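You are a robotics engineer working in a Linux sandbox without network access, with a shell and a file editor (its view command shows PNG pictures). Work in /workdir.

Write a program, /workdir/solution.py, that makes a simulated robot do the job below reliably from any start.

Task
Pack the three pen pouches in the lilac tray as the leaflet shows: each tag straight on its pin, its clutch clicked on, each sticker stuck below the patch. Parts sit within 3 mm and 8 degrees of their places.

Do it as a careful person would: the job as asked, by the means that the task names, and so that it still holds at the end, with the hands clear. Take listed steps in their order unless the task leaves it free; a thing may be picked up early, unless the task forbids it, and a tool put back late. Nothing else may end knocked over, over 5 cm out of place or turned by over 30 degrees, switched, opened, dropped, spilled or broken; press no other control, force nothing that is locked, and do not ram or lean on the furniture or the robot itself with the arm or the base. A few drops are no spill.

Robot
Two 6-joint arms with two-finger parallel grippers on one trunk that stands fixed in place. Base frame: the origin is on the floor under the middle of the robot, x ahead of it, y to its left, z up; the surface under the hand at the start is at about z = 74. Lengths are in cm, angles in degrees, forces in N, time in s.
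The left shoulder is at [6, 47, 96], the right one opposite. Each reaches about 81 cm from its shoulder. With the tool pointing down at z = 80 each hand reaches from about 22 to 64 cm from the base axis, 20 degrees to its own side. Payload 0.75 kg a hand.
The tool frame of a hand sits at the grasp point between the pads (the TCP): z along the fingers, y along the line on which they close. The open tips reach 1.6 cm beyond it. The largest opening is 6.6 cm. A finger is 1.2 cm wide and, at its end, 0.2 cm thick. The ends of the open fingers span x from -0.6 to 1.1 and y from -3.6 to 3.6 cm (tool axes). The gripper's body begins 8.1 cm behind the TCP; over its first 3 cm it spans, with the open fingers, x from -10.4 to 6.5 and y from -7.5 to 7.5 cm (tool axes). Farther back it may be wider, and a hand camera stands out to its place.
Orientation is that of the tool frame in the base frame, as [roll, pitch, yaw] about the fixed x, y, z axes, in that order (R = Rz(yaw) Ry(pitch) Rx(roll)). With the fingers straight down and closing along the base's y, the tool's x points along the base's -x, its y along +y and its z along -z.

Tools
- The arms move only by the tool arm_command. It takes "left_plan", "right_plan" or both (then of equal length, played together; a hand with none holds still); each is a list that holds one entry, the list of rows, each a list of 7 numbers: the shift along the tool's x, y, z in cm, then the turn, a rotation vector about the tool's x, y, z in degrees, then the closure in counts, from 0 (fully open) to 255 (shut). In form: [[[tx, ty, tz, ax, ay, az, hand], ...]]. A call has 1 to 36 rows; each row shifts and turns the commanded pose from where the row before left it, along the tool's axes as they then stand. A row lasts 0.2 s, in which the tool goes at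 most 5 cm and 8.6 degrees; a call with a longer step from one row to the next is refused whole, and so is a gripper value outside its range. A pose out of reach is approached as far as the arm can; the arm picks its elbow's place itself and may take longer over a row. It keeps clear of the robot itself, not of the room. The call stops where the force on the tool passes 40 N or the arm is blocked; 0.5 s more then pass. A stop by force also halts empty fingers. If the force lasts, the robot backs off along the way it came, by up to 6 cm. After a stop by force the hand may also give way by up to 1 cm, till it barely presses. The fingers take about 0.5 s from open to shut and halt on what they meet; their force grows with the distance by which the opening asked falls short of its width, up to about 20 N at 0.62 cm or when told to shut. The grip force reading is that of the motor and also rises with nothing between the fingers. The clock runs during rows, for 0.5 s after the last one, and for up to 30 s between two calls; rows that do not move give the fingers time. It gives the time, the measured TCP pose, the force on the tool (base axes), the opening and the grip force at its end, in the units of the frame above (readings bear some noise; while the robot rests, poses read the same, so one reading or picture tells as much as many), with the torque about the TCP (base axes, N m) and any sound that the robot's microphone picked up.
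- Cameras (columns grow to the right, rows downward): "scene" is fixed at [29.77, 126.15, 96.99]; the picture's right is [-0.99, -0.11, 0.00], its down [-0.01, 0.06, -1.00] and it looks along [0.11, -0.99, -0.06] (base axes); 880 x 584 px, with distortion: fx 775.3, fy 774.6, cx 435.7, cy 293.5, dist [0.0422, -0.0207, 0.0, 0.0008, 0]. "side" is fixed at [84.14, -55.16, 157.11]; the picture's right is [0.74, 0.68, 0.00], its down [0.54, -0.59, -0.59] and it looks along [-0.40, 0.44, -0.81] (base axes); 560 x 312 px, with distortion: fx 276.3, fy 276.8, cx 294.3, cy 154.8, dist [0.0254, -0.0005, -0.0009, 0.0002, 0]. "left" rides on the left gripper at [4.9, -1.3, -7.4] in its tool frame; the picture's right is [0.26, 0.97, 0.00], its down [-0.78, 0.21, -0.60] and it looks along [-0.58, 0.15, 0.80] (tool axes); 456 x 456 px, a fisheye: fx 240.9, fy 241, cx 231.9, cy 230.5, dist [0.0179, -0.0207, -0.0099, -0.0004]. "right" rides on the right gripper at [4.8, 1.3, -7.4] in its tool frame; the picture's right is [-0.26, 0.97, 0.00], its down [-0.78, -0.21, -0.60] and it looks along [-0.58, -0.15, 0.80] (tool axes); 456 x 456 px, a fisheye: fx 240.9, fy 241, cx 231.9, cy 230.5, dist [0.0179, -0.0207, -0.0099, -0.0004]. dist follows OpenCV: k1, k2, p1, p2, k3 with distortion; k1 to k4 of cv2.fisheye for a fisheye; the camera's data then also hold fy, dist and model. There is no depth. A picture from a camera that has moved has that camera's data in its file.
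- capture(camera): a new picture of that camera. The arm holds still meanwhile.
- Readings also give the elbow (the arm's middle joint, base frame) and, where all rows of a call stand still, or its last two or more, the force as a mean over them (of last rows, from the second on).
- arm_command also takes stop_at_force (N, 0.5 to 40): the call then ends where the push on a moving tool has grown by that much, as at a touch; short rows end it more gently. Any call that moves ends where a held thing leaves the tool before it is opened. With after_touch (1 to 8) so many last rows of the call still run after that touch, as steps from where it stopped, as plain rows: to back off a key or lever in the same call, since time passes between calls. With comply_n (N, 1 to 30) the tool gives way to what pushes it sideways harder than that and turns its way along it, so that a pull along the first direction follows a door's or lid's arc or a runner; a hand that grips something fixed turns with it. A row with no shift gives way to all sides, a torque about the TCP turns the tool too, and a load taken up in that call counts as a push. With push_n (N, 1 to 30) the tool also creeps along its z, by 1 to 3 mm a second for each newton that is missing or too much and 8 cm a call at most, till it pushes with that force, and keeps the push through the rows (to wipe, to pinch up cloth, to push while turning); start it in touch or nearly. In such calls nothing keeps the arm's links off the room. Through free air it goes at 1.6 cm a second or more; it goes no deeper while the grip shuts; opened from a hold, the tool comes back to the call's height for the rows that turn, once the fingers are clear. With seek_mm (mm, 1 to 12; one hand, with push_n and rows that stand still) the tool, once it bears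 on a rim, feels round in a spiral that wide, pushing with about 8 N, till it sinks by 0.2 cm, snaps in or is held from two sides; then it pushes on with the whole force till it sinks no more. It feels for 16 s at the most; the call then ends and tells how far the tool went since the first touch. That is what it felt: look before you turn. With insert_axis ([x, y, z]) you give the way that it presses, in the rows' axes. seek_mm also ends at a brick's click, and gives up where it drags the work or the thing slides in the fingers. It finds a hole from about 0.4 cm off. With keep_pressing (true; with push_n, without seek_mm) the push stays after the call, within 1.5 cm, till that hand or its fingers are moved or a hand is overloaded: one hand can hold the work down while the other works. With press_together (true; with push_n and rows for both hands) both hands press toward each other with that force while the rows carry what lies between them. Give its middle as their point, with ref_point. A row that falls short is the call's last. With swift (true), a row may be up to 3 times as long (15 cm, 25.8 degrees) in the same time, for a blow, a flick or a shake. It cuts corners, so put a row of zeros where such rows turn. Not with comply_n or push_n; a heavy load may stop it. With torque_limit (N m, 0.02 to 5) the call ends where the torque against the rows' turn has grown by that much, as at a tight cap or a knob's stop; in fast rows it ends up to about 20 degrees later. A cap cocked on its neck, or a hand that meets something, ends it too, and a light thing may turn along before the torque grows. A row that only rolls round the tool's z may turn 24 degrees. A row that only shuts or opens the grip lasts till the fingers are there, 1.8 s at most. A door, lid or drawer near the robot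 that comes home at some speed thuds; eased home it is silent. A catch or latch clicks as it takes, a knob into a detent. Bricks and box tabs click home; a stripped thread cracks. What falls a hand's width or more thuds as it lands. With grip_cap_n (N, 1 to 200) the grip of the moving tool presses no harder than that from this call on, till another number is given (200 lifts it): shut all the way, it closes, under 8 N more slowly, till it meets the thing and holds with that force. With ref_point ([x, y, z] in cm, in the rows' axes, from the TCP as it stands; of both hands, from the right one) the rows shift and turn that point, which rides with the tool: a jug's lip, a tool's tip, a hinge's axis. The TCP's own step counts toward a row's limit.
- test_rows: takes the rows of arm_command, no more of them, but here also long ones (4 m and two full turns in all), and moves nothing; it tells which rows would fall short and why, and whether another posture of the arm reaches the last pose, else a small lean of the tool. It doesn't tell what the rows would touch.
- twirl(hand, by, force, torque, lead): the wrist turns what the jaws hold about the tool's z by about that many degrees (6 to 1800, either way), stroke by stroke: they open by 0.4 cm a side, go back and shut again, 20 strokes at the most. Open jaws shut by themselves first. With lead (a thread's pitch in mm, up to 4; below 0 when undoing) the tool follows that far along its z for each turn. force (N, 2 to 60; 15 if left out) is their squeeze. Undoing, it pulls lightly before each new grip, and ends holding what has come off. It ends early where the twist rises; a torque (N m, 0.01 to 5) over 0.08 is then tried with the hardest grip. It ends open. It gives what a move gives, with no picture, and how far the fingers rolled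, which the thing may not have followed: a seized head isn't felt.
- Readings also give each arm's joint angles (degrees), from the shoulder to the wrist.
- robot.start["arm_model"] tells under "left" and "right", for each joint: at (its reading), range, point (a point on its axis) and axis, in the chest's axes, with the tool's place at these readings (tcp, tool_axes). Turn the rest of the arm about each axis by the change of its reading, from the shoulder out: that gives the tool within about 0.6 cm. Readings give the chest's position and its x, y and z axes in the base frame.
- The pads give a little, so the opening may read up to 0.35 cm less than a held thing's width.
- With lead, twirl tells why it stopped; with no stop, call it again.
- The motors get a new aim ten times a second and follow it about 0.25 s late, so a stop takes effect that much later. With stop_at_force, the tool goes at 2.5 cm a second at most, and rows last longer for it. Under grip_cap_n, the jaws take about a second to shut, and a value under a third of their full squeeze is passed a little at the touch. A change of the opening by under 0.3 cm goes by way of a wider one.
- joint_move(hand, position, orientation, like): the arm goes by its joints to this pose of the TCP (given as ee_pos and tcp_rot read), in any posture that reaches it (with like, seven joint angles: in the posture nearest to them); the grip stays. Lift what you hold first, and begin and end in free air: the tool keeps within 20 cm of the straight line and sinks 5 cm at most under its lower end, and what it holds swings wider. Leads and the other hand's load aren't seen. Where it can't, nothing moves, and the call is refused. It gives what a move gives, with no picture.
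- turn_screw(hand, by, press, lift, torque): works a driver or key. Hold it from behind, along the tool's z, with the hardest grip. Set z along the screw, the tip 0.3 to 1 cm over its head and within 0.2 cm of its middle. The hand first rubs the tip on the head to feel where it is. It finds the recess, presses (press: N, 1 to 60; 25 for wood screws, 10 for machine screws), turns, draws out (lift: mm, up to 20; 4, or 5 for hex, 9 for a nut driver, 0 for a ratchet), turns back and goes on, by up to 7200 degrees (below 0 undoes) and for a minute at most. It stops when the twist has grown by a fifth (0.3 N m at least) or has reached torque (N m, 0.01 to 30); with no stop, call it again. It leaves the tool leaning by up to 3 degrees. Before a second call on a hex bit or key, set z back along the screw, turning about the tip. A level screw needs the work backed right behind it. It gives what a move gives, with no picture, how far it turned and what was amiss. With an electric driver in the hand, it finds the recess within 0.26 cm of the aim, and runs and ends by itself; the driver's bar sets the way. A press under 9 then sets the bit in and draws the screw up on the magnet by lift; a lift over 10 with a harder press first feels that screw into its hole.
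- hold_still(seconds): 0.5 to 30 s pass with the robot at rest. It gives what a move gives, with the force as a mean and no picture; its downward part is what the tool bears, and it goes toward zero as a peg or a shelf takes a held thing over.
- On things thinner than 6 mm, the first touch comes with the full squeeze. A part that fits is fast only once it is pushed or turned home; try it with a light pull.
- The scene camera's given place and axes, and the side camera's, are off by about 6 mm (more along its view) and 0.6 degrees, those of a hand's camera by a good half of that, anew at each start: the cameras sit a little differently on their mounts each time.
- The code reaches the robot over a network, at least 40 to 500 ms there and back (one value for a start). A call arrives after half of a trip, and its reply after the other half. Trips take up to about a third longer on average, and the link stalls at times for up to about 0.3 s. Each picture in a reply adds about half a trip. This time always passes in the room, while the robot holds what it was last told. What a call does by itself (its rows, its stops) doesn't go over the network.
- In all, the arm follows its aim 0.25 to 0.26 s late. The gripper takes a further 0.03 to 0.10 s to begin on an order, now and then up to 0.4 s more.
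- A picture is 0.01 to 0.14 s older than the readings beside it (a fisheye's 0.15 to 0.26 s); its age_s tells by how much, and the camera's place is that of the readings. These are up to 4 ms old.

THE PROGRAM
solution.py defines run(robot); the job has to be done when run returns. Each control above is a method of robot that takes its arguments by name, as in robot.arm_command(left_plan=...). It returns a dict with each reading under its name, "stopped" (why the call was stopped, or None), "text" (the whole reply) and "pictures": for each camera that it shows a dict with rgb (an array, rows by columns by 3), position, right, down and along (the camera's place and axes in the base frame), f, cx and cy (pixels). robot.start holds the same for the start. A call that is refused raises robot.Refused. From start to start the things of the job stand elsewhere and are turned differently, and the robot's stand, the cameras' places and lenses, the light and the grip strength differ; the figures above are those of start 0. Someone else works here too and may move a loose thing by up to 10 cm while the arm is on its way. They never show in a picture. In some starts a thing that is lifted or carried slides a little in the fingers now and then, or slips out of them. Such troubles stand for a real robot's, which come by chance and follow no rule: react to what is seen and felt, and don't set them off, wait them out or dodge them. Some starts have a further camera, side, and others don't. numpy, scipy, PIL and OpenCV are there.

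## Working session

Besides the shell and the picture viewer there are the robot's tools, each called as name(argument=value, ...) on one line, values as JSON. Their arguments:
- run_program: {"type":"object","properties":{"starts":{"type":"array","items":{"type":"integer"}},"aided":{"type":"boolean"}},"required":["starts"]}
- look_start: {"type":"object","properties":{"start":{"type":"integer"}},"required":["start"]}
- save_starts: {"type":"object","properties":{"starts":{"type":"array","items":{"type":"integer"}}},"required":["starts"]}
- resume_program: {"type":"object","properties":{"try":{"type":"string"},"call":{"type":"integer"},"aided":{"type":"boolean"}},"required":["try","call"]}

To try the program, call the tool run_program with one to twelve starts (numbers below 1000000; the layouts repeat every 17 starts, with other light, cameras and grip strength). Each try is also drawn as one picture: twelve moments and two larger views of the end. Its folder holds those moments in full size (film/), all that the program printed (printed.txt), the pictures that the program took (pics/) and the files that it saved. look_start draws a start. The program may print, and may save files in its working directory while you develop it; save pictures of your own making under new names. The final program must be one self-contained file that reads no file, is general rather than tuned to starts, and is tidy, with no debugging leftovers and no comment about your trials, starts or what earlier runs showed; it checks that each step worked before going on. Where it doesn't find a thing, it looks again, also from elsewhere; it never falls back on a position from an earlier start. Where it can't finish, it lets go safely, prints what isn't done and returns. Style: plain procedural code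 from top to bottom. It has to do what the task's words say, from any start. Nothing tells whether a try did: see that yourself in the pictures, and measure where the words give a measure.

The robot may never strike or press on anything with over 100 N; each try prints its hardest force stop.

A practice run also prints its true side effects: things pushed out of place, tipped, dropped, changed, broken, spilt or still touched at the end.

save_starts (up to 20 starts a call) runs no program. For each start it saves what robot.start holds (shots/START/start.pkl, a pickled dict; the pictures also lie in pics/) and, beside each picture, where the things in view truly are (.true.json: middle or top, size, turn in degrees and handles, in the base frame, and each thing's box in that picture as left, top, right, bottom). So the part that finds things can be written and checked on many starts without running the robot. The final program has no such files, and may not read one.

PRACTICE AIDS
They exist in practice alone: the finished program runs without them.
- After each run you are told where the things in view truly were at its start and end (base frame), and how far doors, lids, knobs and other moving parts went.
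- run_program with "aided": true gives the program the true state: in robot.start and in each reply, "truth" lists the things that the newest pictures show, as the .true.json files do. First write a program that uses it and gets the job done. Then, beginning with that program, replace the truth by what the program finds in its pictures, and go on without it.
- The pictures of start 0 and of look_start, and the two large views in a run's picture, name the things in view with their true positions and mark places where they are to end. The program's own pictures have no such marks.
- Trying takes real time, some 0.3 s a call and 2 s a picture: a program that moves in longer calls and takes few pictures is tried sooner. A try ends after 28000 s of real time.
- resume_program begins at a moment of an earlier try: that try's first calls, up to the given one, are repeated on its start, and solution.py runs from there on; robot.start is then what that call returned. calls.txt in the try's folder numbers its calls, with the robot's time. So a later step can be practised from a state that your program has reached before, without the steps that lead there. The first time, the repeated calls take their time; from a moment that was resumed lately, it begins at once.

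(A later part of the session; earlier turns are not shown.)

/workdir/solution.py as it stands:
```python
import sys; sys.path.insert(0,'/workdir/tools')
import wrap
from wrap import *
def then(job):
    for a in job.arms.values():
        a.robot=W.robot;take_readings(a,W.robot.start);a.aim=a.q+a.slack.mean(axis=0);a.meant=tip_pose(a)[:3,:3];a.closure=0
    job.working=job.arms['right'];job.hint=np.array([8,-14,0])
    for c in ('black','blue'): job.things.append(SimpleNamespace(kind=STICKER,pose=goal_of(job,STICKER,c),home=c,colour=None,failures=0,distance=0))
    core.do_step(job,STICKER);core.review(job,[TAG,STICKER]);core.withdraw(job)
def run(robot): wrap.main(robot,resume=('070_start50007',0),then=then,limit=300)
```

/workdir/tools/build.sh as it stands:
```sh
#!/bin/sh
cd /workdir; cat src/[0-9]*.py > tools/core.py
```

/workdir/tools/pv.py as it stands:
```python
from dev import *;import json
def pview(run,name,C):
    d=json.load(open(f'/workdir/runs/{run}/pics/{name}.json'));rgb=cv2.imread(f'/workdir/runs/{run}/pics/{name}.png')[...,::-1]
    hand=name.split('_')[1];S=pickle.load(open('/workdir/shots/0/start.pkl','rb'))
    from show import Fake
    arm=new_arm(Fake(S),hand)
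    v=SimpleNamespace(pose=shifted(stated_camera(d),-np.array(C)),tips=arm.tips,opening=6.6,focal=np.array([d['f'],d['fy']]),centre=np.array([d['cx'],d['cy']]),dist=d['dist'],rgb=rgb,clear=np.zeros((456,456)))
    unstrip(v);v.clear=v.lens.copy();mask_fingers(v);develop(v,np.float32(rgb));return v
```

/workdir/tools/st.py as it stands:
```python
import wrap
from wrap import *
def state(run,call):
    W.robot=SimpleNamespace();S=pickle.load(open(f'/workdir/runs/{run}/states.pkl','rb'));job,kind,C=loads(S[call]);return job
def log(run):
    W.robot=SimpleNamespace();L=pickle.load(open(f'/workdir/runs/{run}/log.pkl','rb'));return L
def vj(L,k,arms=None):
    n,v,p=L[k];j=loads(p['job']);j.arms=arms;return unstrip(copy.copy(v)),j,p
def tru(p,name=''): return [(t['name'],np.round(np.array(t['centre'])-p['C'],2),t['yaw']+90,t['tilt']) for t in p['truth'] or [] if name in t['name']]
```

```bash
cd /workdir; cat runs/072*/trace.txt | cut -c1-170; ls runs | tail -3
```

```text
26 search s(-5,8) s(-5,0)
26 MOVE turn_over none (8.30,-14.08,-1.36 y-0 t0)
31  seen v13 True (8.25,-14.19,-1.32 y-0 t0) T(8.3,-14.2,-1.5 y174 t180)
35  home True [0.01 0.02 0.23] 3c drag 4.1
41  reached True [ 0.04 -0.    0.14] F 2.8
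43  picked (-0.03,0.00,-0.13 y0 t0) 3.24
45  held v14 UNSEEN (-3.98,29.64,7.78 y-180 t103) T(-3.9,29.6,8.0 y125 t76)
50  home True [-0.03  0.12  0.03] 4c drag 5.0
52  lowered True [0.01 0.09 0.12] [-3.86 -9.2   5.72]
54  FORGET blank
54 MOVE sticker none
57 search s(-5,8) s(-5,0) s(-6,30)
59 MOVE sticker right 1 (-5.98,30.05,-1.40 y100 t0) y100p10 > red y-0p10
62  seen v17 True (-5.99,30.02,-1.35 y100 t0) T(-6.0,30.1,-1.5 y100 t0)
67  home True [0.06 0.06 0.29] 4c drag 3.1
74  reached True [0.15 0.08 0.07] F 3.7
76  picked (-0.04,0.00,-0.06 y0 t0) 3.26
78  held v18 (-0.04,0.00,0.22 y-1 t0) (-8.73,-8.00,5.10 y-1 t1) T(-8.7,-8.0,4.9 y-1 t2)
78  patch (-0.00,-7.82,2.07 y-0 t0)
84  home True [ 0.07  0.04 -0.01] 5c drag 4.0
86  held v19 (0.00,-0.00,-0.01 y0 t0) (-5.11,-7.81,2.88 y-0 t0) T(-5.1,-7.8,2.7 y0 t2)
89  lowered True [0.02 0.01 0.09] [-1.87 -0.64 11.21]
96  home True [-0.08  0.05  0.09] 4c drag 3.9
104  patch (0.08,-7.82,2.03 y-0 t0)
104  CHECK v20 sticker red True (-0.03,-0.02,-0.02 y0 t0) T(-5.0,-7.8,2.1 y0 t0)
104 MOVE review none
107  patch (0.09,-7.83,2.03 y-0 t0)
107  CHECK v21 tag red True (0.08,-0.01,-0.08 y2 t0) T(5.1,-7.8,2.1 y2 t0)
109  patch (0.26,0.07,2.04 y0 t0)
109  CHECK v22 tag blue True (0.02,-0.09,-0.10 y1 t0) T(5.2,0.0,2.1 y1 t0)
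111  patch (0.06,8.10,2.05 y-0 t0)
111  CHECK v23 tag black True (0.09,0.02,-0.10 y-0 t0) T(5.0,8.1,2.1 y-1 t0)
113  patch (0.11,-7.84,2.01 y-0 t0)
113  CHECK v24 sticker red True (-0.03,-0.00,-0.07 y0 t0) T(-5.0,-7.8,2.1 y0 t0)
115  patch (0.26,0.10,2.05 y0 t0)
115  CHECK v25 sticker blue True (-0.06,0.00,-0.07 y-0 t0) T(-4.9,0.1,2.1 y0 t0)
117  patch (0.08,8.14,2.00 y-0 t0)
117  CHECK v26 sticker black True (0.01,-0.01,-0.01 y-0 t0) T(-5.0,8.1,2.2 y0 t0)
070_start50014
070_start50015
072_start50007
```

```bash
cd /workdir; cd tools; python judge2.py 070 | cut -c1-220; python - <<'E'
from st import *
import glob,os
# tilts of things after slips, over all logged tries
from collections import Counter
C=Counter()
for d in sorted(glob.glob('/workdir/runs/0[56]*_start*')):
    if not os.path.exists(d+'/log.pkl'): continue
    try: L=log(os.path.basename(d))
    except Exception as e: continue
    s=set()
    for n,v,p in L:
        for t in p['truth'] or []:
            for k in ('tag','sticker','pouch'):
                if k in t['name'] and 'leaflet' not in t['name'] and t.get('tilt',0)>60 and t['centre'][2]<80: s.add((k,'flipped' if t['tilt']>130 else 'side'))
    C['runs']+=1
    for e in s: C[e]+=1;print(d[-15:],e)
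print(C)
E
```

```text
ns/053_start206 ('pouch', 'side')
ns/053_start209 ('pouch', 'side')
ns/054_start206 ('pouch', 'side')
/065_start20031 ('tag', 'flipped')
/065_start20033 ('sticker', 'flipped')
/066_start20033 ('sticker', 'flipped')
Counter({'runs': 112, ('pouch', 'side'): 3, ('sticker', 'flipped'): 2, ('tag', 'flipped'): 1})multiprocessing.pool.RemoteTraceback: 
"""
Traceback (most recent call last):
  File "/workdir/tools/judge2.py", line 23, in one
    T=k.see(job,w,P@MOUNTS[k.name])
                    ~~~~~~^^^^^^^^
KeyError: 'blank'
"""

The above exception was the direct cause of the following exception:

Traceback (most recent call last):
  File "/workdir/tools/judge2.py", line 33, in <module>
    for s in p.map(one,sorted(sum((glob.glob('/workdir/runs/'+a+'_*') for a in sys.argv[1:]),[]))): print(s)
             ~~~~~^^^^^^^^^^^^^^^^^^^^^^^^^^^^^^^^^^^^^^^^^^^^^^^^^^^^^^^^^^^^^^^^^^^^^^^^^^^^^^^^
KeyError: 'blank'
```

```bash
cd /workdir/tools; cat judge2.py; grep -n "t1[3-8][0-9])" ../runs/065_start20031/trace.txt | cut -c1-170 | head; tail -5 ../runs/065_start20031/trace.txt | cut -c1-150; python - <<'E'
from st import *
L=log('065_start20031');ims=[]
for k,(n,v,p) in enumerate(L):
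    for t in tru(p,'tag'):
        if t[3]>60 and 'leaflet' not in t[0]: print(k,n,p['call'],t);ims.append(v.rgb)
ims=ims[:4]
cv2.imwrite('/workdir/v/a.png',np.hstack(ims)[...,::-1])
E
```

```text
"""End state of unaided runs, measured in their last close pictures: worst offsets (mm) and turns (deg)."""
from pv import *
import sys,glob,os
CEN={0:(43.3,-12.5),15:(43.3,-12.5),16:(43.3,-12.5),1:(48.3,-12.5),14:(48.3,-12.5),2:(53.3,2.5),3:(48.3,-2.5),8:(48.3,-2.5),4:(53.3,-2.5),11:(53.3,-2.5),5:(43.3,2.5),6:(48.3,-17.5),7:(43.3,-7.5),12:(43.3,-7.5),13:(43.3,-7.5),9:(43.3,-17.5),10:(43.3,-27.5)}
def one(d):
    run=os.path.basename(d);C=(*CEN[int(run.split('start')[1])%17],76.5)
    names=sorted(os.path.basename(f)[:-4] for f in glob.glob(d+'/pics/*.png') if 'left' in f or 'right' in f)[-9:];out={}
    for name in names:
        v=pview(run,name,C);best=None
        for rx,ry in product((0,-4,4),repeat=2):
            w=altered(v,pose=frame(v.pose[:3,3],about_x(rx*DEG)@about_y(ry*DEG)@v.pose[:3,:3]));g=search_tray(w,ORIGIN,5)
            f=None if g is None else fit_tray(w,g)
            if f and (best is None or f.good.sum()>best[0]): best=(f.good.sum(),inverse(f.pose)@w.pose)
            if best and (rx,ry)==(0,0): break
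        if not best: continue
        v.pose=best[1];job=SimpleNamespace(tray=np.eye(4))
        for c in POCKETS:
            G=goal_of(job,POUCH,c);P=fit_patch(v,G)
            if P is None or np.linalg.norm(P[:3,3]-v.pose[:3,3])>19: continue
            m=inverse(G)@P;out.setdefault(('pouch',c),[]).append((*m[:2,3],yaw_of(m)/DEG));P=settled(P)
            w=altered(v,clear=v.clear.copy());mask_out(w,apply(P@MOUNTS['clutch'],CLUTCH_HULL))
            for k in DISCS:
                T=k.see(job,w,P@MOUNTS[k.name])
                if T is not None: m=inverse(P@MOUNTS[k.name])@T;out.setdefault((k.name,c),[]).append((*m[:2,3],yaw_of(m)/DEG))
    s=run
    for k in('pouch','tag','sticker'):
        r=[np.median(out[k,c][-3:],0) for c in POCKETS if (k,c) in out]
        s+=f" | {k} n{len(r)}"+(f" {max(np.hypot(*x[:2]) for x in r)*10:.1f}mm {max(abs(x[2]) for x in r):.0f}deg" if r else '')
    return s+' | printed: '+(open(d+'/printed.txt').read().strip()[:200] or '-')
if __name__=='__main__':
    from multiprocessing import Pool
    with Pool(4) as p:
        for s in p.map(one,sorted(sum((glob.glob('/workdir/runs/'+a+'_*') for a in sys.argv[1:]),[]))): print(s)
47:149  seen v38 True (5.76,-23.61,-1.49 y77 t0) T(5.8,-23.6,-1.5 y-103 t180)
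51:164  held v39 (0.07,0.06,0.06 y-1 t0) (2.98,8.19,4.77 y-1 t0) T(3.0,8.2,4.7 y179 t179)
54:174  held v40 (-0.02,-0.03,0.03 y0 t0) (5.10,7.88,2.11 y-0 t0) T(5.1,7.9,2.1 y-180 t180)
57:178  CHECK v41 tag black True (0.12,0.05,-0.03 y1 t0) T(4.9,7.9,2.1 y-180 t180)
84:240  seen v50 False (-15.60,-8.10,-1.85 y180 t180) T(-15.5,-8.1,-1.9 y166 t180)
87:244  seen v51 False (7.60,-42.18,-1.85 y180 t180) T(7.6,-42.1,-1.9 y8 t180)
111:313 MOVE clutch right 17 (7.60,-42.18,-1.85 y-75 t180) y105p40 > (-0.70,-25.00,-0.74 y90 t110) y-90p-30
112:315  seen v57 True (7.59,-42.17,-1.84 y180 t180) T(7.6,-42.1,-1.9 y8 t180)
137:391 MOVE clutch right 17 (-15.60,-8.10,-1.85 y105 t180) y-75p-30 > (-0.70,-25.00,-0.74 y90 t110) y-90p40
138:393  seen v63 True (-15.58,-8.12,-1.86 y-180 t178) T(-15.5,-8.1,-1.9 y166 t180)
620  CHECK v87 sticker red True (0.07,-0.06,-0.22 y-0 t0) T(-4.9,-7.8,2.1 y0 t0)
622  patch (0.22,0.19,2.04 y-1 t0)
622  CHECK v88 sticker blue True (0.01,-0.21,-0.17 y-0 t0) T(-4.9,0.1,2.1 y-1 t0)
624  patch (0.27,8.28,2.04 y0 t0)
624  CHECK v89 sticker black True (0.15,-0.04,-0.19 y-0 t0) T(-4.7,8.2,2.1 y0 t0)
37 search 147 ('small hang tag', array([  5.8, -23.6,  -1.5]), 257.0, 180)
38 find_again 149 ('small hang tag', array([  5.8, -23.6,  -1.5]), 257.0, 180)
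39 deliver 164 ('small hang tag', array([3. , 8.2, 4.7]), 179.0, 179)
40 lies_true 174 ('small hang tag', array([5.1, 7.9, 2.1]), 180.0, 180)
41 check 178 ('small hang tag', array([4.9, 7.9, 2.1]), 180.0, 180)
42 find_again 180 ('small hang tag', array([4.9, 7.9, 2.1]), 180.0, 180)
43 deliver 192 ('small hang tag', array([4.9, 7.9, 2.1]), 180.0, 180)
44 lies_true 203 ('small hang tag', array([4.9, 7.9, 2.1]), 180.0, 180)
45 check 207 ('small hang tag', array([4.9, 7.9, 2.1]), 180.0, 180)
46 find_again 209 ('small hang tag', array([4.9, 7.9, 2.1]), 180.0, 180)
47 deliver 221 ('small hang tag', array([4.9, 7.9, 2.1]), 180.0, 180)
48 lies_true 232 ('small hang tag', array([4.9, 7.9, 2.1]), 180.0, 180)
49 check 236 ('small hang tag', array([4.9, 7.9, 2.1]), 180.0, 180)
50 find_again 240 ('small hang tag', array([4.9, 7.9, 2.1]), 180.0, 180)
51 find_again 244 ('small hang tag', array([4.9, 7.9, 2.1]), 180.0, 180)
52 find_again 246 ('small hang tag', array([4.9, 7.9, 2.1]), 180.0, 180)
53 deliver 257 ('small hang tag', array([4.9, 7.9, 2.1]), 180.0, 180)
54 deliver 270 ('small hang tag', array([5. , 7.9, 2.1]), 180.0, 180)
55 deliver 285 ('small hang tag', array([5.1, 8. , 2.1]), 181.0, 180)
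56 deliver 296 ('small hang tag', array([5.2, 8. , 2.1]), 181.0, 180)
57 find_again 315 ('small hang tag', array([5.2, 8. , 2.1]), 181.0, 180)
58 deliver 327 ('small hang tag', array([5.2, 8. , 2.1]), 181.0, 180)
59 find_again 338 ('small hang tag', array([5.2, 8. , 2.1]), 181.0, 180)
60 deliver 349 ('small hang tag', array([5.2, 8. , 2.1]), 181.0, 180)
61 find_again 361 ('small hang tag', array([5.2, 8. , 2.1]), 181.0, 180)
62 deliver 371 ('small hang tag', array([5.2, 8. , 2.1]), 181.0, 180)
63 find_again 393 ('small hang tag', array([5.2, 8. , 2.1]), 181.0, 180)
64 deliver 402 ('small hang tag', array([5.2, 8. , 2.1]), 181.0, 180)
65 find_again 413 ('small hang tag', array([5.2, 8. , 2.1]), 181.0, 180)
66 deliver 423 ('small hang tag', array([5.2, 8. , 2.1]), 181.0, 180)
67 find_again 435 ('small hang tag', array([5.2, 8. , 2.1]), 181.0, 180)
68 deliver 445 ('small hang tag', array([5.2, 8. , 2.1]), 181.0, 180)
69 check 464 ('small hang tag', array([5.2, 8. , 2.1]), 181.0, 180)
70 check 466 ('small hang tag', array([5.2, 8. , 2.1]), 181.0, 180)
71 check 470 ('small hang tag', array([5.2, 8. , 2.1]), 181.0, 180)
72 find_again 474 ('small hang tag', array([5.2, 8. , 2.1]), 181.0, 180)
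73 deliver 491 ('small hang tag', array([5.2, 8. , 2.1]), 181.0, 180)
74 lies_true 499 ('small hang tag', array([5.2, 8. , 2.1]), 181.0, 180)
75 check 525 ('small hang tag', array([5.2, 8.2, 2.1]), 182.0, 180)
76 find_again 527 ('small hang tag', array([5.2, 8.2, 2.1]), 182.0, 180)
77 deliver 539 ('small hang tag', array([5.2, 8.2, 2.1]), 182.0, 180)
78 lies_true 545 ('small hang tag', array([5.2, 8.2, 2.1]), 182.0, 180)
79 check 569 ('small hang tag', array([5.2, 8.3, 2.1]), 182.0, 180)
80 find_again 571 ('small hang tag', array([5.2, 8.3, 2.1]), 182.0, 180)
81 deliver 583 ('small hang tag', array([5.2, 8.3, 2.1]), 182.0, 180)
82 lies_true 590 ('small hang tag', array([5.2, 8.3, 2.1]), 182.0, 180)
83 check 610 ('small hang tag', array([5.2, 8.3, 2.1]), 182.0, 180)
84 check 613 ('small hang tag', array([5.2, 8.3, 2.1]), 182.0, 180)
85 check 615 ('small hang tag', array([5.2, 8.3, 2.1]), 182.0, 180)
86 check 618 ('small hang tag', array([5.2, 8.3, 2.1]), 182.0, 180)
87 check 620 ('small hang tag', array([5.2, 8.3, 2.1]), 182.0, 180)
88 check 622 ('small hang tag', array([5.2, 8.3, 2.1]), 182.0, 180)
89 check 624 ('small hang tag', array([5.2, 8.3, 2.1]), 182.0, 180)
```

View /workdir/v/a.png

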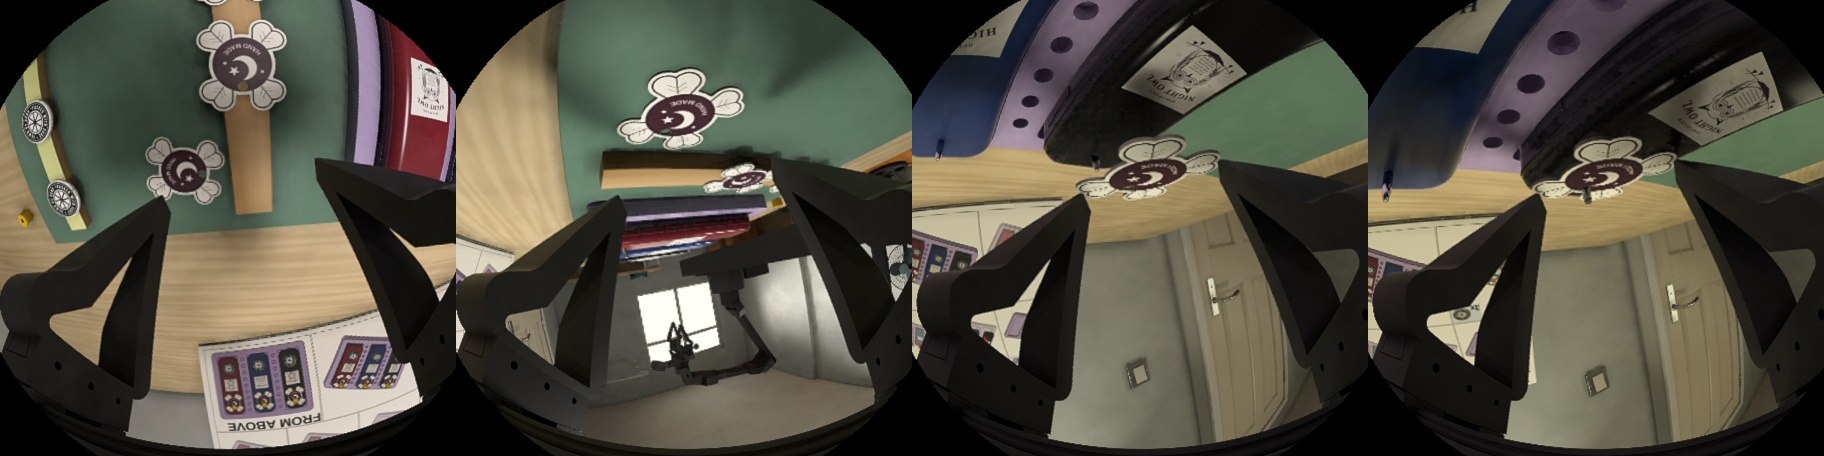

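```bash
cd /workdir; sed -i 's/for k in DISCS:/for k in (TAG,STICKER):/' tools/judge2.py; sh tools/build.sh; cp tools/core.py solution.py; cp solution.py solution_073.py; rm -rf src_073; cp -r src src_073; awk 'length>128' solution.py | wc -l; diff solution_070.py solution.py | head -70
```

```text
0
390c390,393
<     """Give a view its colours, freed of their cast by the grey of the fingers, and its images in linear light."""
---
>     """Give a view its colours, freed of their cast by the grey of the fingers, and its images in linear light.
> 
>     A colour that is burnt out in a pixel is taken to be as bright as the brightest one there.
>     """
392,393c395,397
<     view.rgb = np.float32(rgb * cast[1] / cast)
<     red, green, blue = np.moveaxis(255 * (view.rgb / 255) ** 1.9, 2, 0).copy()
---
>     balanced = np.float32(rgb * cast[1] / cast)
>     view.rgb = balanced + np.clip((rgb - 240) / 8, 0, 1) * (balanced.max(axis=2, keepdims=True) - balanced)
>     red, green, blue = np.moveaxis(255 * (balanced / 255) ** 1.9, 2, 0).copy()
1361c1365,1368
<     """Add what a picture shows to what is known; a nearer sight replaces a farther one."""
---
>     """Add what a picture shows to what is known.
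> 
>     A nearer sight replaces a farther one, and any sight that of a blank, which may be a sticker under glare.
>     """
1363c1370
<         distance = np.linalg.norm(pose[:3, 3] - view.pose[:3, 3])
---
>         distance = np.linalg.norm(pose[:3, 3] - view.pose[:3, 3]) + 100 * (kind is BLANK)
1369c1376
<         if distance < thing.distance and not thing.home:
---
>         if distance < thing.distance - 1 and not thing.home:
1403a1411
>             note_rail(job, thing)
1423c1431
<     return (thing.kind in DISCS and abs(thing.pose[2, 3] - RAIL) < 0.7 and thing.pose[2, 2] > 0.99
---
>     return (thing.kind in (TAG, STICKER) and abs(thing.pose[2, 3] - RAIL) < 0.7 and thing.pose[2, 2] > 0.99
1427a1436
>     """There is a rail under a thing that lies at that height, and none under one that is closely seen to lie lower."""
1431a1441,1442
>     elif thing.kind in DISCS and thing.distance == 0 and thing.pose[2, 3] < RAIL - 0.7:
>         job.rails = [each for each in job.rails if heights([each], thing.pose[:3, 3]) < RAIL]
```

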